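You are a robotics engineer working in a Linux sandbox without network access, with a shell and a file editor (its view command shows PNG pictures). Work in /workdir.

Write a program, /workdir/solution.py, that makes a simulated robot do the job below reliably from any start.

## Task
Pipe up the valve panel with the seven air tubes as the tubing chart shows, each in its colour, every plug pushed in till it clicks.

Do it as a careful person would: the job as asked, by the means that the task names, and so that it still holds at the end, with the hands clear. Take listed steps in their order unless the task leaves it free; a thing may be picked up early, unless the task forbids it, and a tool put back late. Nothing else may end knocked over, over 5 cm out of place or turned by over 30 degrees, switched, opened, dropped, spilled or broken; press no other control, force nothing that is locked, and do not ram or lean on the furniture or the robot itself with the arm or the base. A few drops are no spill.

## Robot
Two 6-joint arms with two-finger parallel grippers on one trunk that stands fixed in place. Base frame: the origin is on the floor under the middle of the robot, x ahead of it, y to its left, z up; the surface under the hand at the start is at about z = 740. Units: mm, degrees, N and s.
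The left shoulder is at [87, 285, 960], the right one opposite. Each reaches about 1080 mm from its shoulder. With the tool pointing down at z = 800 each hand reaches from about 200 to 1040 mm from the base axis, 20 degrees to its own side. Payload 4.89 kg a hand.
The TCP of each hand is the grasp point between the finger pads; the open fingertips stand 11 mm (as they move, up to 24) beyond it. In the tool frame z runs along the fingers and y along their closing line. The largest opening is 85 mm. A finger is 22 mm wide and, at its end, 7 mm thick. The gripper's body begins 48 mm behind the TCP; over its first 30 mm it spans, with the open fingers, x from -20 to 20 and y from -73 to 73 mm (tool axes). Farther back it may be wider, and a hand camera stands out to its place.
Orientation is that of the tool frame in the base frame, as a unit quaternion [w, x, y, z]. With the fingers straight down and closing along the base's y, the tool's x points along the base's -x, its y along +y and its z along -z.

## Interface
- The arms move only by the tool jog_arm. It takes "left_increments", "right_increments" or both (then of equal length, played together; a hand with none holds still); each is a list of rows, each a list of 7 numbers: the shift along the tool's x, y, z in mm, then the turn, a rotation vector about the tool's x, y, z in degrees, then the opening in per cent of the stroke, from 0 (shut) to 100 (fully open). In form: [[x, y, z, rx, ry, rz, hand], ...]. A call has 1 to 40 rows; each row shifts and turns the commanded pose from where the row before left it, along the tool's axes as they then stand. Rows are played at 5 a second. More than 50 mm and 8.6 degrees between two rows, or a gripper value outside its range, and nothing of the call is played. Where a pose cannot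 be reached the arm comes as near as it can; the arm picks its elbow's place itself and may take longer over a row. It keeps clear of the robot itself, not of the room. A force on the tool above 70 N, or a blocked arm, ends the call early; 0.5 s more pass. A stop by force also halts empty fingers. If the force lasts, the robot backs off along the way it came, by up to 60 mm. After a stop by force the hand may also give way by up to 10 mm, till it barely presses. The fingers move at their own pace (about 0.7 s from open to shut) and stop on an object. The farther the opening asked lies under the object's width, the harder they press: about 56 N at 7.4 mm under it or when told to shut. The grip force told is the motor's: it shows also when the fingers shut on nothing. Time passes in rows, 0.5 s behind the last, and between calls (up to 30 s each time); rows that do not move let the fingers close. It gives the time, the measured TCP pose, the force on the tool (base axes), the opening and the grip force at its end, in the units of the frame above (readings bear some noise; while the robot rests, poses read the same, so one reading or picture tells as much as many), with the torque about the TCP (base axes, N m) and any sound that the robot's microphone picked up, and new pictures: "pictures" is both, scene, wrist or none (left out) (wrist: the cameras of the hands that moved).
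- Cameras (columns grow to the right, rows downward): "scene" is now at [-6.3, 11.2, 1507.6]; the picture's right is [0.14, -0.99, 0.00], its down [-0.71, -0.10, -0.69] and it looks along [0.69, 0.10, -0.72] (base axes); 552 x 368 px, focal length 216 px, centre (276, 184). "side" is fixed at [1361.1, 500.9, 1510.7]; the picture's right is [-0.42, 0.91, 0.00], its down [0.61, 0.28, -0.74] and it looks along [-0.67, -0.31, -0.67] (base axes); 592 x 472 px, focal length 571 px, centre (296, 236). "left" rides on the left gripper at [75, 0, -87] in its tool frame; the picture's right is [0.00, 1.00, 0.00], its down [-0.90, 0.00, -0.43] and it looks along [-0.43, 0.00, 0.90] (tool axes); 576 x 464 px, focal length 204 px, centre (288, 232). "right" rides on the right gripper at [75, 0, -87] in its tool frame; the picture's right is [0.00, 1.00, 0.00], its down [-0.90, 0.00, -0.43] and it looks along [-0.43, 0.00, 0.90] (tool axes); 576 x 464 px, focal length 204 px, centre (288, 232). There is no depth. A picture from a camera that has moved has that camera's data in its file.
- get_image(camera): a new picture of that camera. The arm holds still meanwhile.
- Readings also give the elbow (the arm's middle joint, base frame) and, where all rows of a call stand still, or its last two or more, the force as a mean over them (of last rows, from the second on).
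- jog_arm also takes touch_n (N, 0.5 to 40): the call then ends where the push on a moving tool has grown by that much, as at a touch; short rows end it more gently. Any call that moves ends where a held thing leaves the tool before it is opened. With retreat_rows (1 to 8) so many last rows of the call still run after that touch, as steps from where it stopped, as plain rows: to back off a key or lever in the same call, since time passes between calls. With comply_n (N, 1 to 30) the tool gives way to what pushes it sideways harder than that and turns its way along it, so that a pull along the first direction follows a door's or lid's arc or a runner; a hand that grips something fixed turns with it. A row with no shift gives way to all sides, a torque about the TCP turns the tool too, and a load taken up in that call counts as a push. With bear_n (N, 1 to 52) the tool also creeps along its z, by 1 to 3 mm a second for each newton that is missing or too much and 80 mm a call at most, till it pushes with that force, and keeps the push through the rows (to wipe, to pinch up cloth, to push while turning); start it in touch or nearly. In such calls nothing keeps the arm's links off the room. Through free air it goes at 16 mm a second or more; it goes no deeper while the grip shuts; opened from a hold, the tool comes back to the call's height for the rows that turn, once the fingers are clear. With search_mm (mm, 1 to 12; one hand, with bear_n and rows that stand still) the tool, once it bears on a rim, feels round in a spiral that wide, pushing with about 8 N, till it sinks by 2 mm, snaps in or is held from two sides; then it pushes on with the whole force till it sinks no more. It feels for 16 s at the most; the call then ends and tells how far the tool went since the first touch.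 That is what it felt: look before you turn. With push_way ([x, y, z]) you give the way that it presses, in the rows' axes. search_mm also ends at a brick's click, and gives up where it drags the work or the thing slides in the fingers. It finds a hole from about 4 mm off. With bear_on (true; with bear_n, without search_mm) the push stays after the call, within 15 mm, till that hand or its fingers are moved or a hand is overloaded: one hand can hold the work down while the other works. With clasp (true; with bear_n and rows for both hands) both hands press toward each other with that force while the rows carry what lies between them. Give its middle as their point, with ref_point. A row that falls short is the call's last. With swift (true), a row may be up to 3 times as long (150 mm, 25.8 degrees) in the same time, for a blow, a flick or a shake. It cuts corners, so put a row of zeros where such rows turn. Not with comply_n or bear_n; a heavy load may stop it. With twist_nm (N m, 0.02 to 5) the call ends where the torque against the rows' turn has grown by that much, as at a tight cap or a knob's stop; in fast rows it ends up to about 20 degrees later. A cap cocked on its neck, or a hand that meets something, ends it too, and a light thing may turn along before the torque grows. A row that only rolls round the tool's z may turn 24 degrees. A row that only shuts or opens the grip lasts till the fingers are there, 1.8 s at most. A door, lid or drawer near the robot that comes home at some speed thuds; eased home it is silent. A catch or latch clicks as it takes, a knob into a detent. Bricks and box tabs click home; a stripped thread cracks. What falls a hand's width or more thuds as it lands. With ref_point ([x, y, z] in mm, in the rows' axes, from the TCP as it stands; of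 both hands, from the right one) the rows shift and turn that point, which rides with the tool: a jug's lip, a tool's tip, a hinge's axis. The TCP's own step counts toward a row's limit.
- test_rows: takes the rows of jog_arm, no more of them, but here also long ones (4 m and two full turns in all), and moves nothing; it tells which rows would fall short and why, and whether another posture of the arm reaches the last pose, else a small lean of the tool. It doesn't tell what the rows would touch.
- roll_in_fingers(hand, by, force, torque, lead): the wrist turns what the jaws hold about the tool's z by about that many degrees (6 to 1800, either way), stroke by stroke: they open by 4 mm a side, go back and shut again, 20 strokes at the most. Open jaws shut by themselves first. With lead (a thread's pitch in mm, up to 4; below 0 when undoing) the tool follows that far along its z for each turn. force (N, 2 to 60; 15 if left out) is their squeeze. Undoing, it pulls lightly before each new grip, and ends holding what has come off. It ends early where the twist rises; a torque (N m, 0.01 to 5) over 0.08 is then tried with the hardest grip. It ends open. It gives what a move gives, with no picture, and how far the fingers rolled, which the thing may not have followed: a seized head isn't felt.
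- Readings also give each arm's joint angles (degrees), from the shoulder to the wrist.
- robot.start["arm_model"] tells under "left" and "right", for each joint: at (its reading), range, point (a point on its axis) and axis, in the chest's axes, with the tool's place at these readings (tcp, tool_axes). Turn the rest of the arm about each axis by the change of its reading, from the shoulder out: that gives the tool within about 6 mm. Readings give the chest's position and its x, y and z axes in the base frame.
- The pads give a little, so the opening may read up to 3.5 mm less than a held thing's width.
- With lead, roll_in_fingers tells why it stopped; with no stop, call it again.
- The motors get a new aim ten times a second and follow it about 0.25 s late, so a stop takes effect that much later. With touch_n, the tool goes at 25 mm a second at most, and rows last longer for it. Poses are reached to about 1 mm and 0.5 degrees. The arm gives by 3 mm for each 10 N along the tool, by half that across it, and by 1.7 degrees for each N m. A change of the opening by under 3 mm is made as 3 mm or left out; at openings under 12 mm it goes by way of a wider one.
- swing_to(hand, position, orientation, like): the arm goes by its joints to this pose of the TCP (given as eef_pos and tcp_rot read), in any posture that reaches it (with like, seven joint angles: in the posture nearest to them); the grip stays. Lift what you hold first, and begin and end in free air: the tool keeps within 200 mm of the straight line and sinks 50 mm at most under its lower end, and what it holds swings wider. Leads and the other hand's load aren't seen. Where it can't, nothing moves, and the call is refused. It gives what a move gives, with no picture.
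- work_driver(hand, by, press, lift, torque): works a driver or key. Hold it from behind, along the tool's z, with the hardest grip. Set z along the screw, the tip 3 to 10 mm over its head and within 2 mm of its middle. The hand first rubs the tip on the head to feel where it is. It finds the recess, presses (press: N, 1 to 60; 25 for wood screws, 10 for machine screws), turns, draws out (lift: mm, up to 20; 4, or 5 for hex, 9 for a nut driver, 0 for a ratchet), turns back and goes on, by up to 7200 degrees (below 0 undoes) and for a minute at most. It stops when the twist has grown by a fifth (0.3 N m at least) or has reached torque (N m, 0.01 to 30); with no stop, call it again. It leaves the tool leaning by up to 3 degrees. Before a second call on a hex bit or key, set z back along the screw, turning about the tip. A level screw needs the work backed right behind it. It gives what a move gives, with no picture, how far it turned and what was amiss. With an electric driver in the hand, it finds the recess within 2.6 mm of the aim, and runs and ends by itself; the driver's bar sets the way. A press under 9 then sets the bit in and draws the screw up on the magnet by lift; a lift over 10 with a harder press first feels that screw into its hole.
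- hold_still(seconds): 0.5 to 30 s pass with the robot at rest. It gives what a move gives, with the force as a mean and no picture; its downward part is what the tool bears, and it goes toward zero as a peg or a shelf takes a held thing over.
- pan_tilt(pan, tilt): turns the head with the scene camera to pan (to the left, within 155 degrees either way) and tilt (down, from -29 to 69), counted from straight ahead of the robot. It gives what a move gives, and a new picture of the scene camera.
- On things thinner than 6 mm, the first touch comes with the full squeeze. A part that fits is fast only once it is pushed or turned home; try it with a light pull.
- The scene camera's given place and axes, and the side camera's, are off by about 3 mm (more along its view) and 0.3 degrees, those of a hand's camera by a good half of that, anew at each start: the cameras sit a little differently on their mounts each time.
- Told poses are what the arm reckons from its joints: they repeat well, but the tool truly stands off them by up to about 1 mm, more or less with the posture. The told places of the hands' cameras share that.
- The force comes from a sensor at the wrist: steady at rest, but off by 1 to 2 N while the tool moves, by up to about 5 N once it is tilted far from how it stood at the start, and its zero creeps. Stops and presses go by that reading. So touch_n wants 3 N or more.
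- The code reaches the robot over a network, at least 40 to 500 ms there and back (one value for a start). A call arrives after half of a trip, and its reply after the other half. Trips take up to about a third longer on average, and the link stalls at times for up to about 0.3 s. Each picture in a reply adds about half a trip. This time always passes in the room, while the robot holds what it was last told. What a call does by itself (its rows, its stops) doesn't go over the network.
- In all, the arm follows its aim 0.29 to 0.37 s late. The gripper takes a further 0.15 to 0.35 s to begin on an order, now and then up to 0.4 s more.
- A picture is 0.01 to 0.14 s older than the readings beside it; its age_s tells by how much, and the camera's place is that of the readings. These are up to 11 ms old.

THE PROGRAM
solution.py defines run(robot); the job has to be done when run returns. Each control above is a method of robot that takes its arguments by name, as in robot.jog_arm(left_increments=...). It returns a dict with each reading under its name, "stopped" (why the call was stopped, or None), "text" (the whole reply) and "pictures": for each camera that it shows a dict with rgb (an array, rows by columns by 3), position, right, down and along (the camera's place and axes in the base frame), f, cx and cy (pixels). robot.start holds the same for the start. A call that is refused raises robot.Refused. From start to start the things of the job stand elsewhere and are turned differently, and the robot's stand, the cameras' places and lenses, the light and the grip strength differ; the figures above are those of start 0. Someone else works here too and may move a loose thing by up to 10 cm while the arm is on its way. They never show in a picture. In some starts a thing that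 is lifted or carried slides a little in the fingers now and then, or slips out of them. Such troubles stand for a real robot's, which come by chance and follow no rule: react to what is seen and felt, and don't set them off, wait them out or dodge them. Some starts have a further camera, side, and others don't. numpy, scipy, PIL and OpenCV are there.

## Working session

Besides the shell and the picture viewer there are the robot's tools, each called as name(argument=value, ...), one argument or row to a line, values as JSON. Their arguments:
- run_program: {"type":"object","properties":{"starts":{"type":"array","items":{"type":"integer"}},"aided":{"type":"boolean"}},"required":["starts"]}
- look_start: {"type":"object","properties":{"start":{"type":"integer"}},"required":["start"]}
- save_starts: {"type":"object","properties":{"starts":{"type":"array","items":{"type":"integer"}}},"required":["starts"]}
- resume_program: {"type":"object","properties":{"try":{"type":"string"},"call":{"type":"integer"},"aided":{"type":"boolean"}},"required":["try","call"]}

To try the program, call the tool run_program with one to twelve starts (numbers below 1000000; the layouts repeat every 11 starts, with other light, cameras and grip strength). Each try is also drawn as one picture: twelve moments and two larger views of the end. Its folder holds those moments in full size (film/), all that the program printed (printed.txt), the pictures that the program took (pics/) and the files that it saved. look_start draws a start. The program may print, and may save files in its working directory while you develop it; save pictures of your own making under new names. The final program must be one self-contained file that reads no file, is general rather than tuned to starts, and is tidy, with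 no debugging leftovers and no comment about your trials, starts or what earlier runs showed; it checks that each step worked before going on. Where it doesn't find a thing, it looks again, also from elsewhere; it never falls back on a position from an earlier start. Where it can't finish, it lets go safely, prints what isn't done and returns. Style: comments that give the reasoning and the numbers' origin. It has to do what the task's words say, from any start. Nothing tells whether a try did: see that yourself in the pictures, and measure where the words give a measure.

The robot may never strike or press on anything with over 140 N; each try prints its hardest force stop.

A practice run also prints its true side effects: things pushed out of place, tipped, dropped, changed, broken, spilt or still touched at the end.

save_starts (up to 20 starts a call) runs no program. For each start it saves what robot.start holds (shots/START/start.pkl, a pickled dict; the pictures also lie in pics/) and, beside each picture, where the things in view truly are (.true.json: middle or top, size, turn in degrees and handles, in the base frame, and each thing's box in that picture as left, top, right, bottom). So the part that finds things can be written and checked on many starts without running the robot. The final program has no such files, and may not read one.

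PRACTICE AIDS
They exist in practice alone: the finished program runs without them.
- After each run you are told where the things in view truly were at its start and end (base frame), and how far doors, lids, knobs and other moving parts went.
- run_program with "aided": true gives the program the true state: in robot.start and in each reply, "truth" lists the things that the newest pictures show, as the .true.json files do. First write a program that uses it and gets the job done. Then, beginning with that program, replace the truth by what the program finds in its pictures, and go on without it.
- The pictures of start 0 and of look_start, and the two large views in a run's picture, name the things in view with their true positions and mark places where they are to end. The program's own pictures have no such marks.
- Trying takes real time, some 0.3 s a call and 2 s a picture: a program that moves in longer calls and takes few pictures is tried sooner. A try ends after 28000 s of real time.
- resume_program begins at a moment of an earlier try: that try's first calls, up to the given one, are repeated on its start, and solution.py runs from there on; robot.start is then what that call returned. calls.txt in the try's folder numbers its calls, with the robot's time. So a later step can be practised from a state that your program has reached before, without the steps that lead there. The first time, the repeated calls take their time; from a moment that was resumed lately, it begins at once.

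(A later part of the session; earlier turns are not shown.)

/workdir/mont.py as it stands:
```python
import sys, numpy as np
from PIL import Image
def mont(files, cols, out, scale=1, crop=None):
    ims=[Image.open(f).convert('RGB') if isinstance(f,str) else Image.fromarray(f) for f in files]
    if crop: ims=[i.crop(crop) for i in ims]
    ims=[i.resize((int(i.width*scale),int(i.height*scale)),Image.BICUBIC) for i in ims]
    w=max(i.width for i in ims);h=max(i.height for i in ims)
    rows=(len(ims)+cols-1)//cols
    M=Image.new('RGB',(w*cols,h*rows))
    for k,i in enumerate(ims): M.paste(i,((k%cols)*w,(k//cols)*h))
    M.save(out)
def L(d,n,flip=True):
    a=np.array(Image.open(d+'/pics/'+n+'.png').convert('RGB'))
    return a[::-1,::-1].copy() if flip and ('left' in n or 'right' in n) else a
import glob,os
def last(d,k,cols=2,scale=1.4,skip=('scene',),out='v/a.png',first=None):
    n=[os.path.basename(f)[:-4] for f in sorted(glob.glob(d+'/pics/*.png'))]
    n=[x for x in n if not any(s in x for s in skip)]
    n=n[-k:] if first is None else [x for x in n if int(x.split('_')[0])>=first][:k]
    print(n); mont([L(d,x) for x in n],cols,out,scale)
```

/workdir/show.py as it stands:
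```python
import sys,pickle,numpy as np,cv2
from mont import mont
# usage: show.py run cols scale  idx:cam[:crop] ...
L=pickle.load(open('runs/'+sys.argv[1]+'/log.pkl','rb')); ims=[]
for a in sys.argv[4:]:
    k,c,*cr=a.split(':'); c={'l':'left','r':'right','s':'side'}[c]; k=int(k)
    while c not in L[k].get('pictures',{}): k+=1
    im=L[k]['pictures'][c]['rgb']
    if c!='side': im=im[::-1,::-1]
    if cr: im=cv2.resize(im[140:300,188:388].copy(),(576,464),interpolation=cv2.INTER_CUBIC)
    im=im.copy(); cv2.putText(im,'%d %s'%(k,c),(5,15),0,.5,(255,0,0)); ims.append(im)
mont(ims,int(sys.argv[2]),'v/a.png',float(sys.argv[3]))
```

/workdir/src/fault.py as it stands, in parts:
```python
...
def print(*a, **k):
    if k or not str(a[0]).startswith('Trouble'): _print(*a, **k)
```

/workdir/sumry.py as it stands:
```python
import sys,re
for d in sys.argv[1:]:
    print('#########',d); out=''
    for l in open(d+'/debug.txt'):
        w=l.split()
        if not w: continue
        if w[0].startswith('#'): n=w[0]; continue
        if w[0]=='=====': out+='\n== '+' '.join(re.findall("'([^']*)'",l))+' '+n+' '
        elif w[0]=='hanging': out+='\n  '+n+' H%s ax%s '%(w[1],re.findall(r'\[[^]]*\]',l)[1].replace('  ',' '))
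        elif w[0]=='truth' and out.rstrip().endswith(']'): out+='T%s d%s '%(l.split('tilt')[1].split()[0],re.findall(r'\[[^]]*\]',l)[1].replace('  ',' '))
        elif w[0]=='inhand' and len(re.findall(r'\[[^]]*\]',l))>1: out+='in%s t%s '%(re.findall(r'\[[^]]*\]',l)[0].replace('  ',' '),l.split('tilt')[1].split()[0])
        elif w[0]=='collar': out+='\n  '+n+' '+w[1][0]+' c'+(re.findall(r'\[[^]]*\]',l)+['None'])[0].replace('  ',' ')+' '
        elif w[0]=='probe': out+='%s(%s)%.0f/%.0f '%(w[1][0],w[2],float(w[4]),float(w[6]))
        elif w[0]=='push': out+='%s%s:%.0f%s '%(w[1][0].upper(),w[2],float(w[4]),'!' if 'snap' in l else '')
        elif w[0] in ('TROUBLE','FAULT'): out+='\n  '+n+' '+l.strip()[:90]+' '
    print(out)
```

```bash
cd /workdir; for s in 22 23 24 25 26 27 28 29; do echo "--- $s"; python sumry.py runs/025_start$s | grep "^==\|FAULT\|TROUBLE" | sed 's/stopped in row \([0-9]*\)/row \1/; s/; the commanded.*//; s/TROUBLE//' | cut -c1-75 | tr '\n' '|' | sed 's/  */ /g' | cut -c1-1500; echo; done
```

```text
--- 22
== TEAL SHUT 3B #4 |== TEAL OPEN 3A #47 |== 2A BLACK OPEN #91 | #121 FAULT right of 2 row -1 0 holes | #124 the plug slipped from the right hand |== 2B BLACK SHUT #153 | #174 FAULT left of 1 row -1 0 sight_hanging | #176 the plug slipped from the left hand | #196 the fingers missed the hanging plug | #205 a hand fell 25 mm short of its aim | #218 a hand fell 16 mm short of its aim | #243 a hand fell 8 mm short of its aim | #256 a hand fell 24 mm short of its aim | #269 a hand fell 23 mm short of its aim | #282 a hand fell 22 mm short of its aim | #307 a hand fell 20 mm short of its aim | #320 a hand fell 22 mm short of its aim |== RED SHUT 1B #329 | #348 a hand fell 22 mm short of its aim | #361 a hand fell 21 mm short of its aim | #374 a hand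 fell 25 mm short of its aim | #387 a hand fell 25 mm short of its aim | #412 a hand fell 24 mm short of its aim | #425 a hand fell 27 mm short of its aim | #438 a hand fell 24 mm short of its aim | #451 a hand fell 23 mm short of its aim | #476 a hand fell 28 mm short of its aim | #489 a hand fell 28 mm short of its aim |== RED OPEN 1A #498 | #507 FAULT right of 1 row -1 0 sight_hanging | #509 the plug slipped from the right hand |

--- 23
== TEAL SHUT 3B #4 | #19 FAULT right of 2 row 9 16 take_tube | #20 the plug slipped from the right hand |== TEAL OPEN 3A #47 |== 2A BLACK OPEN #94 |== 2B BLACK SHUT #139 |== RED SHUT 1B #180 | #187 FAULT right of 1 row 9 20 pick | #188 the plug slipped from the right hand |== RED OPEN 1A #231 |== AIR OUT AIR IN #272 | #291 FAULT right of 1 row -1 0 let_go | #293 the plug slipped from the right hand | #304 a hand fell 12 mm short of its aim | #316 the fingers missed the hanging plug | #338 the fingers missed the hanging plug | #361 FAULT left of 1 row -1 0 sight_hanging | #365 the plug slipped from the left hand | #377 a hand fell 21 mm short of its aim | #402 FAULT left of 2 row 3 12 plug_in | #403 the plug slipped from the left hand |

--- 24
== TEAL SHUT 3B #4 | #11 FAULT right of 1 row 6 27 take_tube | #12 the plug slipped from the right hand | #42 FAULT right of 2 row 19 30 plug_in | #54 the plug does not go into 3B |== TEAL OPEN 3A #89 |== 2A BLACK OPEN #131 |== 2B BLACK SHUT #175 | #182 FAULT left of 1 row 11 20 pick | #183 the plug slipped from the left hand |== RED SHUT 1B #227 | #257 FAULT right of 2 row 12 28 plug_in | #259 the plug slipped from the right hand |== RED OPEN 1A #289 |== AIR OUT AIR IN #333 | #340 the plug is not where it seemed to be |

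--- 25
== TEAL SHUT 3B #4 |== TEAL OPEN 3A #45 | #52 row 1 (left hand): the held thing left the tool|== 2A BLACK OPEN #97 | #111 FAULT left of 1 row -1 0 take_hanging | #113 the plug slipped from the left hand |== 2B BLACK SHUT #156 | #184 FAULT right of 2 row 8 29 plug_in | #186 the plug slipped from the right hand |== RED SHUT 1B #220 |== RED OPEN 1A #261 | #270 a hand fell 36 mm short of its aim | #272 FAULT right of 1 row -1 7 take_tube | #274 the plug slipped from the right hand | #280 no blue plug is to be seen | #286 no blue plug is to be seen | #292 no blue plug is to be seen | #298 no blue plug is to be seen | #304 no blue plug is to be seen | #310 no blue plug is to be seen | #316 no blue plug is to be seen | #322 no blue plug is to be seen |== AIR OUT AIR IN #327 |

--- 26
== TEAL SHUT 3B #4 |== TEAL OPEN 3A #46 |== 2A BLACK OPEN #89 |== 2B BLACK SHUT #132 |== RED SHUT 1B #174 |== RED OPEN 1A #216 | #224 FAULT left of 1 row 1 8 take_tube | #225 the plug slipped from the left hand |== AIR OUT AIR IN #269 | #276 FAULT left of 1 row 0 20 pick | #277 the plug slipped from the left hand | #330 no hanging plug is to be seen |

--- 27
== TEAL SHUT 3B #4 | #10 FAULT right of 1 row 0 20 pick | #11 the plug slipped from the right hand |== TEAL OPEN 3A #55 |== 2A BLACK OPEN #98 |== 2B BLACK SHUT #143 | #150 FAULT right of 1 row 6 20 pick | #151 the plug slipped from the right hand |== RED SHUT 1B #197 |== RED OPEN 1A #239 |== AIR OUT AIR IN #285 | #301 FAULT right of 1 row -1 0 take_hanging | #305 the plug slipped from the right hand | #319 row 2 (right hand): the force on the tool passed its limit at 74 N | #323 a hand fell 43 mm short of its aim | #327 a hand fell 22 mm short of its aim | #331 a hand fell 10 mm short of its aim | #339 the plug is not where it seemed to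 be | #347 the plug is not where it seemed to be | #355 the plug is not where it seemed to be | #363 the plug is not where it seemed to be | #371 the plug is not where it seemed to be |

--- 28
== TEAL SHUT 3B #4 | #19 FAULT left of 2 row 9 16 take_tube | #20 the plug slipped from the left hand |== TEAL OPEN 3A #57 |== 2A BLACK OPEN #101 |== 2B BLACK SHUT #145 |== RED SHUT 1B #187 | #194 FAULT right of 1 row 13 20 pick | #195 the plug slipped from the right hand |== RED OPEN 1A #240 | #252 FAULT left of 1 row -1 0 take_hanging | #255 the plug slipped from the left hand | #266 a hand fell 21 mm short of its aim |== AIR OUT AIR IN #304 | #314 FAULT left of 1 row -1 0 sight_hanging | #316 the plug slipped from the left hand |

--- 29
== TEAL SHUT 3B #4 | #31 FAULT left of 2 row 11 29 plug_in | #42 the plug does not go into TEAL SHUT | #71 the plug does not go into TEAL SHUT | #87 row 4 (left hand): the arm was blocked (forearm on something outside| #97 row 4 (left hand): the arm was blocked (forearm on something outside|== TEAL OPEN 3A #146 | #154 FAULT left of 1 row -1 7 take_tube | #156 the plug slipped from the left hand |== 2A BLACK OPEN #201 | #208 FAULT left of 1 row 7 20 pick | #209 the plug slipped from the left hand | #238 FAULT left of 2 row 0 11 plug_in | #239 the plug slipped from the left hand | #270 the plug does not go into 2A | #290 the fingers missed the hanging plug |== 2B BLACK SHUT #343 |== RED SHUT 1B #392 | #402 FAULT right of 1 row -1 0 sight_hanging | #404 the plug slipped from the right hand |== RED OPEN 1A #448 | #480 FAULT left of 2 row 17 28 plug_in | #482 the plug slipped from the left hand |== AIR OUT AIR IN #516 |
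```

```bash
cd /workdir; cat > seg.py <<'EOF'
import sys,pickle,re
d='runs/'+sys.argv[1]; L=pickle.load(open(d+'/log.pkl','rb')); a,b=int(sys.argv[2]),int(sys.argv[3]); k=0
for l in open(d+'/debug.txt'):
    if l[0]=='#': k=int(l.split()[0][1:])
    if a<=k<=b and ('lying' not in l or len(sys.argv)>4):
        x=''
        if l[0]=='#':
            h={'L':'left','R':'right'}[l.split()[3]]
            x=' J'+str([round(j) for j in L[k][h+'_joint angles']]).replace(' ','')+' '.join(str(v)[:110] for q,v in L[k].items() if 'out of reach' in q and h in q)
        l=re.sub(r' +',' ',l.rstrip()); l=re.sub(r'F \[[^]]*\]',lambda m:'F%.0f'%sum(float(t)**2 for t in m[0][3:-1].split(','))**.5,l); l=re.sub(r'(\d)\.\d(?=[] ])',r'\1',l)
        print(l[:150]+x)
EOF
python seg.py 025_start22 177 218 | grep -v "choose\|sight_h"; echo; python seg.py 025_start25 262 274 | grep -v choose
```

```text
#178 522 recover:947 L [ 635 45 1105] err [-0 -0 0] az -60 ln 35 F1 gap 40.0 J[13,12,0,96,133,66,-41]
#179 524 recover:947 R [635 -54 987] err [ 0. 0 -0] az 86 ln 24 F1 gap 40.5 J[13,21,0,93,122,66,-72]
#181 532 pick:680 L [666 527 985] err [-1. 0 -0] az -30 ln -0 F1 gap 40.0 J[-23,18,0,92,110,90,-52]
#182 535 pick:685 R [622 -40 843] err [ 0 0 -0] az -14 ln 0 F1 gap 21.2 J[23,35,0,90,125,90,36]
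 truth [615.0, -39.0, 747] tilt 90 truth-est [-0 0 -0]
#183 537 pick:696 R [621 -40 782] err [-0 0 0] az -13 ln 0 F1 gap 21.2 J[23,40,0,92,132,90,36]
#184 540 pick:697 R [621 -40 763] err [-0 0 3] az -13 ln 0 F2 gap 21 stopped in row 8 (right hand): TOUCH; the commanded pose now lies on the row's li J[23,42,0,92,134,90,36]
#185 542 pick:698 R [621 -40 764] err [0. 0 0] az -13 ln 0 F1 gap 12.8 J[23,42,0,92,134,90,36]
#186 547 pick:707 R [ 788 -80 1147] err [ 1 -1 -1] az -13 ln -0 F0 gap 12.8 J[15,57,0,3,59,90,28]
#187 551 take_tube:764 R [ 606 -19 1156. ] err [ 0 -1. 0] az 60 ln 0 F1 gap 12.8 J[25,24,0,58,83,90,-36]
 hanging 0 [620 45 868] [-45 4 -34] discord 0.21 least 0.81 drift 0.12
 truth [615.0, 46.0, 865] tilt 50 truth-est [0 0. 0]
#192 564 take_hanging:739 L [608 79 885] err [ 0 0 -0] az -60 ln -2 F1 gap 45.2 J[21,29,0,92,119,92,-39]
#193 566 take_hanging:740 L [628. 44 886] err [0 0. 0] az -60 ln -2 F1 gap 45.2 J[23,33,0,85,116,92,-37]
#194 568 take_hanging:741 L [627 44 886] err [-0. 0. 0] az -60 ln -2 F1 gap 0.0 J[23,33,0,85,116,92,-37]
#195 570 let_go:752 L [627 44 886] err [-0. 0. 0] az -60 ln -2 F2 gap 50.5 J[23,33,0,85,116,92,-37]
#196 572 let_go:753 L [595 100 895] err [ 0 -0 -0] az -60 ln -2 F1 gap 50.5 J[19,26,0,96,119,92,-40]
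 TROUBLE the fingers missed the hanging plug
#198 575 recover:947 L [595. 220 986] err [-0 0 0] az -60 ln -2 F1 gap 40.5 J[8,14,0,98,110,92,-52]
#199 576 take_tube:764 R [ 606 -19 1155] err [ 1. -0 -0] az 60 ln 0 F1 gap 12.8 J[25,24,0,58,82,90,-36]
 hanging 0.89 [638 8. 856] [-19 40 -35] discord 0.02 least 0.79 drift 0.0
 truth [635.0, 13.0, 854] tilt 50 truth-est [-1 0. 1]
#204 588 take_hanging:739 L [619 49 892. ] err [-4. 16 18] az -60 ln -4 F1 gap 45.2 J[23,32,0,85,114,93,-37]row 6 (row 6: the arm would meet the other arm; short by 3.0 mm and 2.0 degrees)
#205 589 take_hanging:739 L [619 49 892. ] err [-4. 16 18] az -60 ln -4 F1 gap 45.2 J[23,32,0,85,114,93,-37]row 1 (row 1: the arm would meet the other arm; short by 6.0 mm and 3.0 degrees)
 TROUBLE a hand fell 25 mm short of its aim
#207 592 recover:947 L [619. 169 986] err [-0 -0 0] az -60 ln -4 F1 gap 40.0 J[13,20,0,89,106,93,-47]
#208 593 take_tube:764 R [ 605 -18 1155] err [ 0 0. -0. ] az 60 ln 0 F0 gap 12.8 J[25,24,0,58,83,90,-35]
 hanging 0.87 [638. 5 855] [-18 38. -38] discord 0.16 least 0.76 drift 0.12
 hanging 0.93 [637 6 856] [-17 37 -39] discord 0.04 least 0.83 drift 0.0
 truth [634.0, 11.0, 854] tilt 49 truth-est [-1 0 2]
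#217 615 take_hanging:739 L [618. 38 888] err [-3 5 14. ] az -60 ln -0 F1 gap 45.2 J[23,32,0,88,119,90,-37]row 6 (row 6: the arm would meet the other arm; short by 7.0 mm and 5.0 degrees)
#218 616 take_hanging:739 L [617 38 888] err [-3 5 14] az -60 ln -0 F2 gap 45.2 J[23,31,0,88,119,90,-37]row 1 (row 1: the arm would meet the other arm; short by 4.0 mm and 3.0 degrees)
 TROUBLE a hand fell 16 mm short of its aim

#264 712 pick:680 L [668 526 986] err [-0 0 -0] az -30 ln 0 F1 gap 22.4 J[-22,18,0,92,110,90,-52]
#265 716 pick:685 R [637 -66 844] err [-0 0 0] az 41 ln 0 F1 gap 22.4 J[20,35,0,90,125,90,-21]
#266 718 pick:696 R [638 -67 781] err [-0. -0 0] az 41 ln 0 F1 gap 22.4 J[20,40,0,92,132,90,-21]
#267 720 pick:697 R [638. -67 763] err [-0 -0 4] az 41 ln 0 F1 gap 22 stopped in row 8 (right hand): TOUCH; the commanded pose now lies on the row's l J[20,42,0,92,134,90,-21]
#268 722 pick:698 R [638. -67 763] err [0. 0 0] az 41 ln 0 F1 gap 12.9 J[20,42,0,92,134,90,-21]
#269 726 pick:707 R [ 752 29 1115. ] err [-13 -10 -33] az 41 ln 0 F0 gap 12.9 J[24,60,0,1,62,90,-18]row 17 (row 17: joint 3 at its end (1 is at the shoulder); short by 11.0 mm and 0.0 degrees)
#270 727 pick:707 R [ 752 29 1116] err [-14. -10 -31] az 41 ln 0 F0 gap 12.9 J[24,60,0,1,62,90,-18]row 1 (row 1: joint 3 at its end (1 is at the shoulder); short by 18.0 mm and 0.0 degrees)
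 TROUBLE a hand fell 36 mm short of its aim
#272 729 recover:947 L [668 646 987] err [-0 0. 0] az -30 ln 0 F1 gap 40.3 J[-32,23,0,86,108,90,-62]
 FAULT right of 1 row -1 7 take_tube
#274 735 take_tube:764 R [ 604 -18 1157] err [ 0 0 -0] az 60 ln 0 F1 gap 0.0 J[25,24,0,58,83,90,-36]
 TROUBLE the plug slipped from the right hand
```

```bash
cd /workdir; cat > trk.py <<'EOF'
import sys,pickle,numpy as np
d='runs/'+sys.argv[1]; L=pickle.load(open(d+'/log.pkl','rb')); col=sys.argv[2]; prev=None
for k in range(int(sys.argv[3]),int(sys.argv[4])+1):
    T=[(t['name'].split()[-1][0],)+tuple(int(x) for x in t['centre']) for t in L[k].get('truth',[]) if t['name'].startswith(col) and not(798<=t['centre'][2]<=802 and t['centre'][0]>735) and not (t['centre'][0]>770 and 'air' in t['name'] and t['centre'][2]<890)]
    if T and T!=prev: print(k,T)
    prev=T or prev
EOF
python trk.py 025_start25 blue 262 278; echo; python trk.py 025_start27 black 294 335; python seg.py 025_start27 305 333 | grep -v "choose"; echo;  python seg.py 025_start29 72 98 | grep -v "choose\|sight_h"
```

```text
262 [('t', 667, 67, 745)]
268 [('t', 667, 67, 746)]
269 [('t', 795, 66, 975)]
270 [('t', 794, 66, 976)]
273 [('t', 425, -4, 7)]

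294 [('t', 740, 94, 1006), ('p', 742, 112, 841), ('p', 735, 21, 1127)]
295 [('t', 677, -67, 1014), ('p', 669, -92, 851), ('p', 649, -104, 1138)]
296 [('t', 683, -50, 1015), ('p', 686, -45, 849), ('p', 649, -104, 1138)]
302 [('t', 487, -229, 4), ('p', 371, -347, 7), ('p', 592, -102, 7)]
#305 936 let_go:753 L [649 16 884] err [-0 -0 -0] az -60 ln 32 F2 gap 49.6 J[16,31,0,104,160,68,-39]
 TROUBLE the plug slipped from the right hand
#307 939 recover:947 L [649 16 986] err [ 0 0 -0. ] az -60 ln 32 F2 gap 40.4 J[16,22,0,99,146,68,-39]
#308 940 recover:947 R [ 652 -98 1156] err [-0 0 -0] az 60 ln 0 F2 gap 40.0 J[17,24,0,59,83,90,-43]
#312 953 pick:680 L [718 326 986] err [0 0 0] az -30 ln 0 F1 gap 40.4 J[-4,25,0,83,108,90,-33]
#313 958 pick:685 R [ 785 -212 852] err [ 0 0 -0] az 88 ln -0 F1 gap 20.8 J[6,43,0,73,117,90,-82]
#314 962 pick:685 R [ 942 -312. 967] err [-30 18 114] az 157 ln -0 F1 gap 20.8 J[-2,71,0,2,74,90,-158]row 13 (row 13: joint 3 at its end (1 is at the shoulder); short by 5.0 mm and 1.0 degrees)
#315 964 pick:685 R [ 971 -330 851] err [-1 -0. -0] az 170 ln -0 F2 gap 20.8 J[-3,79,0,2,82,90,-172]
#317 980 pick:685 R [ 961. -317 852] err [ 0 0 -0] az -162 ln -0 F1 gap 20.8 J[-2,72,0,17,89,90,160]
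#318 982 pick:696 R [ 959 -321 833] err [ 2 6 42] az -161 ln 0 F70 gap 22.8 J[-3,71,0,23,94,88,158]
#319 983 pick:697 R [ 959 -321 833] err [ 3. 6 64] az -161 ln -0 F8 gap 21 stopped in row 2 (right hand): the force on the tool passed its limit at 74 J[-3,72,0,21,92,87,158]
 TROUBLE stopped in row 2 (right hand): the force on the tool passed its limit at 74 N (the readings are from after the stop); the commanded pose is n
#321 985 recover:947 L [718. 326 986] err [ 0. -0 0] az -30 ln 0 F1 gap 40.4 J[-4,25,0,83,107,90,-34]
#322 987 recover:947 R [ 958 -321 937] err [ -1. 0 -50] az -161 ln -1 F1 gap 40.0 J[-2,74,0,2,77,90,159]row 4 (row 4: joint 3 at its end (1 is at the shoulder); short by 8.0 mm and 0.0 degrees)
#323 988 recover:947 R [ 957 -321 945] err [ -2 0 -42] az -161 ln -1 F1 gap 40.0 J[-2,74,0,1,76,90,159]row 1 (row 1: joint 3 at its end (1 is at the shoulder); short by 17.0 mm and 1.0 degrees)
 TROUBLE a hand fell 43 mm short of its aim
#325 990 recover:947 L [718 326 986] err [ 0 -0 -0] az -30 ln -0 F1 gap 40.4 J[-4,25,0,83,107,90,-34]
#326 991 recover:947 R [ 955. -321 955] err [ -2 -0 -32] az -161 ln -1 F1 gap 40.0 J[-2,73,0,1,76,90,159]row 1 (row 1: joint 3 at its end (1 is at the shoulder); short by 33.0 mm and 1.0 degrees)
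#327 992 recover:947 R [ 954 -322. 966] err [ -3 -0 -21] az -161 ln -2 F1 gap 40.0 J[-2,71,0,3,77,90,159]row 1 (row 1: joint 3 at its end (1 is at the shoulder); short by 23.0 mm and 1.0 degrees)
 TROUBLE a hand fell 22 mm short of its aim
#329 994 recover:947 L [718 326 986] err [ 0 -0. -0] az -30 ln -0 F1 gap 40.4 J[-4,25,0,83,107,90,-34]
#330 995 recover:947 R [ 951 -321 976] err [ -2 0 -11] az -161 ln -2 F1 gap 40.0 J[-2,71,0,2,75,90,159]row 1 (row 1: joint 3 at its end (1 is at the shoulder); short by 12.0 mm and 0.0 degrees)
#331 997 recover:947 R [ 951 -322 978] err [-2 -0 -9] az -161 ln -2 F1 gap 40.0 J[-3,71,0,1,75,89,158]row 1 (row 1: joint 3 at its end (1 is at the shoulder); short by 10.0 mm and 1.0 degrees)
 TROUBLE a hand fell 10 mm short of its aim
#333 998 recover:947 L [718 326 986] err [ 0 -0. -0. ] az -30 ln -0 F1 gap 40.4 J[-4,25,0,83,107,90,-34]

#73 215 recover:934 L [854 -30 832] err [ 0 -0 0] az -60 ln 42 F2 gap 12.7 J[14,58,0,68,158,61,-38]
#73 215 recover:934 R [ 780 -124 845] err [ 0 -0 1] az 10 ln 34 F2 gap 12.7 J[13,42,0,96,172,92,2]
#74 217 recover:934 L [853 -30 840] err [ 0 -0 0] az -60 ln 42 F2 gap 12.7 J[14,57,0,67,156,61,-38]
#74 217 recover:934 R [ 780 -124 853. ] err [ 0 -0 0] az 10 ln 34 F2 gap 12.7 J[13,41,0,96,171,92,2]
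#75 218 recover:934 L [853 -30 848] err [ 0. -0 -0] az -60 ln 42 F2 gap 12.7 J[14,57,0,67,156,61,-38]
#75 218 recover:934 R [ 780 -124 860] err [ 0 -0 -0] az 10 ln 34 F3 gap 12.7 J[13,40,0,95,170,92,2]
#76 219 recover:934 L [854. -30 856. ] err [ 0 0. -0] az -60 ln 42 F2 gap 12.7 J[14,56,0,67,155,61,-38]
#77 223 recover:936 L [739 27 914. ] err [-0 -0 0] az -60 ln 42 F2 gap 12.7 J[11,37,0,94,162,60,-40]
#77 223 recover:936 R [664 -64 917] err [-0 -0 -0] az 10 ln 35 F3 gap 12.7 J[22,28,0,107,169,97,9]
#78 227 take_tube:780 L [634 33 860] err [-0 0 -0] az -60 ln 42 F2 gap 12.7 J[12,33,0,113,178,60,-39]
#78 227 take_tube:780 R [ 635 -20 1104] err [-0 -0. 0] az 60 ln 35 F3 gap 12.7 J[16,13,0,94,133,66,-39]
#80 229 let_go:752 L [634 33 860] err [-0 0 -0] az -60 ln 42 F1 gap 49.9 J[12,33,0,113,178,60,-39]
#81 230 let_go:753 L [602. 89 870] err [-0 0 0] az -60 ln 42 F1 gap 49.9 J[7,27,0,122,178,58,-44]
 hanging 0.82 [641 23 851] [ 10 -37 -41] discord 1.65 least 0.72 drift 0.18
 truth [641.0, 22.0, 850] tilt 44 truth-est [-2 3 3]
#86 240 take_hanging:739 L [614 74 858] err [-0 -0 -0] az -60 ln 84 F3 gap 45.2 J[0,60,0,113,252,31,-10]
#87 243 take_hanging:740 L [623 43 866] err [-10 4. 7] az -60 ln 84 F3 gap 45 stopped in row 4 (left hand): the arm was blocked (forearm on something  J[4,59,0,110,249,35,-8]
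 TROUBLE stopped in row 4 (left hand): the arm was blocked (forearm on something outside); the commanded pose is now the measured one
#89 245 recover:947 L [623 164 986] err [0. 0 0. ] az -60 ln 84 F3 gap 40.0 J[-11,39,0,122,234,20,-17]
#90 248 take_tube:780 L [ 638 146 1021] err [-0 0 -0] az -60 ln 35 F1 gap 40.0 J[2,11,0,109,140,61,-52]
#90 248 take_tube:780 R [ 635 -20 1104] err [-0 -0 0] az 60 ln 35 F4 gap 12.7 J[15,13,0,94,133,66,-39]
 hanging 0.77 [645 19 849] [ 9 -38 -41] discord 0.21 least 0.64 drift 0.28
 truth [645.0, 18.0, 848] tilt 44 truth-est [-1 3 3]
#96 259 take_hanging:739 L [618. 70 857] err [-0 -0 0] az -60 ln 84 F3 gap 44.7 J[1,60,0,112,251,31,-10]
#97 261 take_hanging:740 L [621 50 863] err [-17 14 6] az -60 ln 84 F3 gap 44 stopped in row 4 (left hand): the arm was blocked (forearm on something  J[4,60,0,111,250,34,-8]
 TROUBLE stopped in row 4 (left hand): the arm was blocked (forearm on something outside); the commanded pose is now the measured one
```

```bash
cd /workdir; python - <<'EOF'
import pickle,numpy as np,glob
np.set_printoptions(precision=0,suppress=True,linewidth=170)
for d in sorted(glob.glob('runs/02[45]_start*')):
    L=pickle.load(open(d+'/log.pkl','rb')); m=L[0]['arm_model']['right']
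    J=m['joints'] if 'joints' in m else m
    if d.endswith('11'): print(m)
    j3=[(o['right_joint angles'][3],o['left_joint angles'][3]) for o in L if 'right_joint angles' in o]
    print(d[-2:],np.array(L[0]['chest position']),[np.array(j['point']) for j in J[:2]] if isinstance(J,list) else '', 'J3 5th pct',np.percentile(j3,3,axis=0),np.min(j3,0))
EOF
python show.py 025_start27 3 0.75 311:r 313:r 317:r
```

```text
{'at': [20.03, 12.86, 0.0, 92.62, 105.45, 89.94, 20.05], 'range': [[-170.0, 170.0], [-95.0, 112.0], [0.0, 0.0], [2.0, 164.0], [-66.0, 273.0], [-170.0, 170.0], [-175.0, 175.0]], 'point': [[60.0, -420.0, 0.0], [12.7, -290.3, 0.0], [12.7, -290.3, 0.0], [146.5, -381.0, 414.3], [501.4, -251.6, 309.7], [457.9, -132.3, 309.7], [551.8, -98.0, 209.6]], 'axis': [[0.0, 0.0, 1.0], [-0.3425, 0.9395, 0.0], [0.0, 0.0, 0.0], [-0.3425, 0.9395, 0.0], [0.3425, -0.9395, 0.0], [-0.9395, -0.3425, 0.0006], [-0.0009, 0.0007, -1.0]], 'slides': [False, False, False, False, False, False, False], 'tcp': [551.6, -97.9, 67.6], 'tool_axes': [[-1.0, 0.0003, 0.0009], [0.0003, 1.0, 0.0007], [-0.0009, 0.0007, -1.0]]}
11 [  0.   0. 960.]  J3 5th pct [49. 72.] [ 2. 25.]
12 [ -0.  -0. 960.]  J3 5th pct [77. 63.] [74. 59.]
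13 [ -0.   0. 960.]  J3 5th pct [80. 57.] [27. 56.]
14 [ -0.   0. 960.]  J3 5th pct [51. 72.] [48. 62.]
15 [ -0.  -0. 960.]  J3 5th pct [78. 64.] [67. 62.]
16 [ -0.   0. 960.]  J3 5th pct [65. 33.] [49. 23.]
17 [  0.   0. 960.]  J3 5th pct [48. 58.] [29. 43.]
18 [ -0.  -0. 960.]  J3 5th pct [65. 62.] [60. 56.]
19 [  0.  -0. 960.]  J3 5th pct [65. 62.] [58. 50.]
20 [  0.  -0. 960.]  J3 5th pct [49. 58.] [ 1. 46.]
21 [ -0.   0. 960.]  J3 5th pct [36. 62.] [27. 47.]
22 [ -0.  -0. 960.]  J3 5th pct [58. 68.] [ 3. 64.]
23 [ -0.   0. 960.]  J3 5th pct [76. 66.] [64.  1.]
24 [  0.   0. 960.]  J3 5th pct [76. 66.] [52. 44.]
25 [ -0.   0. 960.]  J3 5th pct [51. 67.] [ 1. 62.]
26 [  0.   0. 960.]  J3 5th pct [76. 66.] [67. 62.]
27 [ -0.   0. 960.]  J3 5th pct [ 2. 39.] [ 1. 27.]
28 [  0.   0. 960.]  J3 5th pct [48. 58.] [30.  1.]
29 [ -0.   0. 960.]  J3 5th pct [65. 62.] [15. 47.]
```

View /workdir/v/a.png

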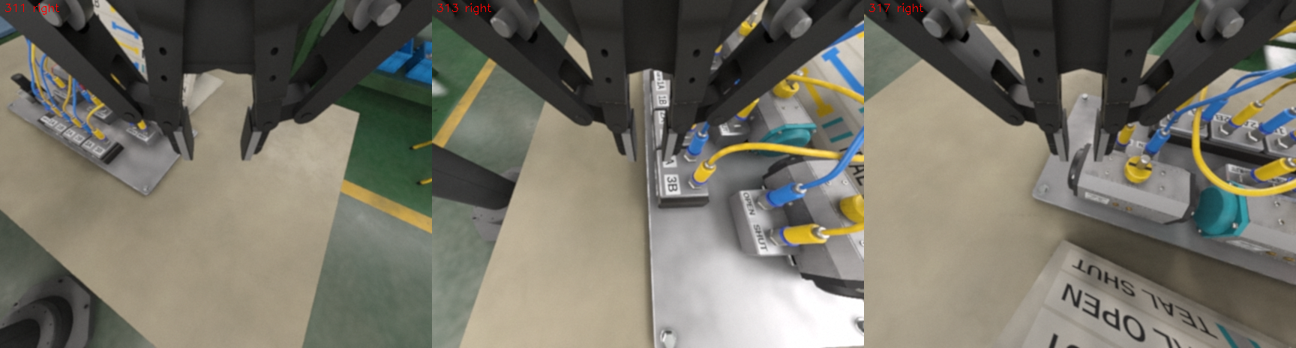

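```bash
cd /workdir && ls && wc -l src/*.py && cat build.sh && cat src/a_head.py src/b_geom.py
```

```text
__pycache__
build.sh
dev.py
exp
frc.py
hang.py
lying.py
mkx.sh
mont.py
pics
runs
seg.py
shots
show.py
solution.py
src
src_v1
src_v2
start0
sumry.py
t1.py
t10.py
t11.py
t12.py
t13.py
t14.py
t15.py
t16.py
t17.py
t18.py
t19.py
t2.py
t20.py
t21.py
t22.py
t23.py
t24.py
t25.py
t26.py
t27.py
t28.py
t3.py
t4.py
t5.py
t6.py
t7.py
t8.py
t9.py
tp.py
trk.py
v
   41 src/a_head.py
   57 src/b_geom.py
  297 src/c_vision.py
  147 src/d_arms.py
   51 src/dbg.py
  459 src/e_job.py
   31 src/fault.py
    5 src/x1.py
   12 src/x2.py
    7 src/x_common.py
   17 src/x_survey.py
 1124 total
#!/bin/bash
# usage: build.sh job-file [final]
cd /workdir
cat src/a_head.py src/b_geom.py src/c_vision.py src/d_arms.py src/$1 > /tmp/all.py
if [ "$2" = final ]; then grep -v '^ *\(DEBUG\|TRUTH\)' /tmp/all.py > solution.py; else cat /tmp/all.py src/dbg.py $2 > solution.py; fi
python -m py_compile solution.py && wc -l solution.py
"""Pipe up the valve panel with its seven air tubes.

Plan. The plugs lie flat but go in from above, and a tube that hangs from one
end presents its other plug upright, ready to be taken. So for each tube one
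hand lifts a plug off the table, the other takes the plug that hangs below, the
two trade heights, and the first hand takes its own plug anew, now upright too.
Both hands then carry the tube to its two ports, find both holes, and only then
push the plugs home. Whatever slips on the way is taken again by the same steps.

Units are mm, degrees and N. All finding is done with the two hand cameras.
"""
import cv2
import numpy as np
from scipy.optimize import least_squares
from scipy.spatial.transform import Rotation

X, Y, Z = np.eye(3)
HANDS = ("left", "right")
SIDE = {"left": 1, "right": -1}
OTHER = {"left": "right", "right": "left"}

# The panel's build, measured from pictures: the top of each port's blue collar
# from that of port 1A (x to the back, y to the left, z up). Where the panel
# stands is found anew every time.
PORTS = {
    "AIR OUT": (24, 112, -3.5), "AIR IN": (0, 35, -8),
    "1A": (0, 0, 0), "1B": (0, -34, 0), "2A": (0, -68, 0),
    "2B": (0, -102, 0), "3A": (0, -136, 0), "3B": (0, -170, 0),
    "RED OPEN": (70, 95, -2), "RED SHUT": (70, 61, -2),
    "TEAL OPEN": (70, -50, -2), "TEAL SHUT": (70, -84, -2),
    "BLACK OPEN": (70, -195, -2), "BLACK SHUT": (70, -229, -2),
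}
MODEL = np.array(list(PORTS.values()), float)
TABLE = -57                      # the table top, in the panel's frame
TABLE_ABOUT = 740                # its height in the base frame, as told
PLATE = (-51, 159, -326, 228)    # x and y span of the base plate, 8 mm thick
FITTINGS = (-48, 159, -250, 185)  # the part of it that the fittings stand on
BENCH = (-232, 150, -680, 580)   # the table top in front of the chart, less a rim

# A plug: a steel stem, then the coloured sleeve that the fingers hold.
STEM, HALF_SLEEVE, SLEEVE_RADIUS = 14, 12, 6.5


# ---------------------------------------------------------------- geometry

def unit(v):
    return v / np.linalg.norm(v, axis=-1, keepdims=True)


def heading(azimuth):
    """Level unit vector(s) that many degrees to the left of straight ahead."""
    a = np.radians(azimuth)
    return np.stack([np.cos(a), np.sin(a), np.zeros_like(a)], -1)


def azimuth_of(v):
    return float(np.degrees(np.arctan2(v[1], v[0])))


def wrap(angle):
    return (angle + 180) % 360 - 180


def attitude(azimuth, lean):
    """Tool axes with the fingers leaning from straight down toward the azimuth.

    The jaws close on a level line, and the camera trails below the hand, from
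    where it sees a held plug's stem and the port under it.
    """
    turn = Rotation.from_euler("yz", [-lean, azimuth], degrees=True).as_matrix()
    return turn @ np.diag([-1.0, 1.0, -1.0])


def grid(*axes):
    return np.stack(np.meshgrid(*axes, indexing="ij"), -1).reshape(-1, len(axes))


class Panel:
    """The panel's frame: origin on port 1A, turned by yaw about the vertical."""

    def __init__(self, origin, yaw):
        self.origin, self.yaw = np.array(origin, float), float(yaw)
        self.axes = np.stack([heading(self.yaw), heading(self.yaw + 90), Z], 1)

    def to_base(self, local):
        return np.asarray(local, float) @ self.axes.T + self.origin

    def to_local(self, points):
        return (points - self.origin) @ self.axes

    def port(self, name):
        return self.to_base(PORTS[name])

    def outside(self, points, span):
        """Level distance of points from a rectangle of the panel; below 0 inside."""
        p = self.to_local(points)
        return np.max([span[0] - p[..., 0], p[..., 0] - span[1],
                       span[2] - p[..., 1], p[..., 1] - span[3]], axis=0)
```

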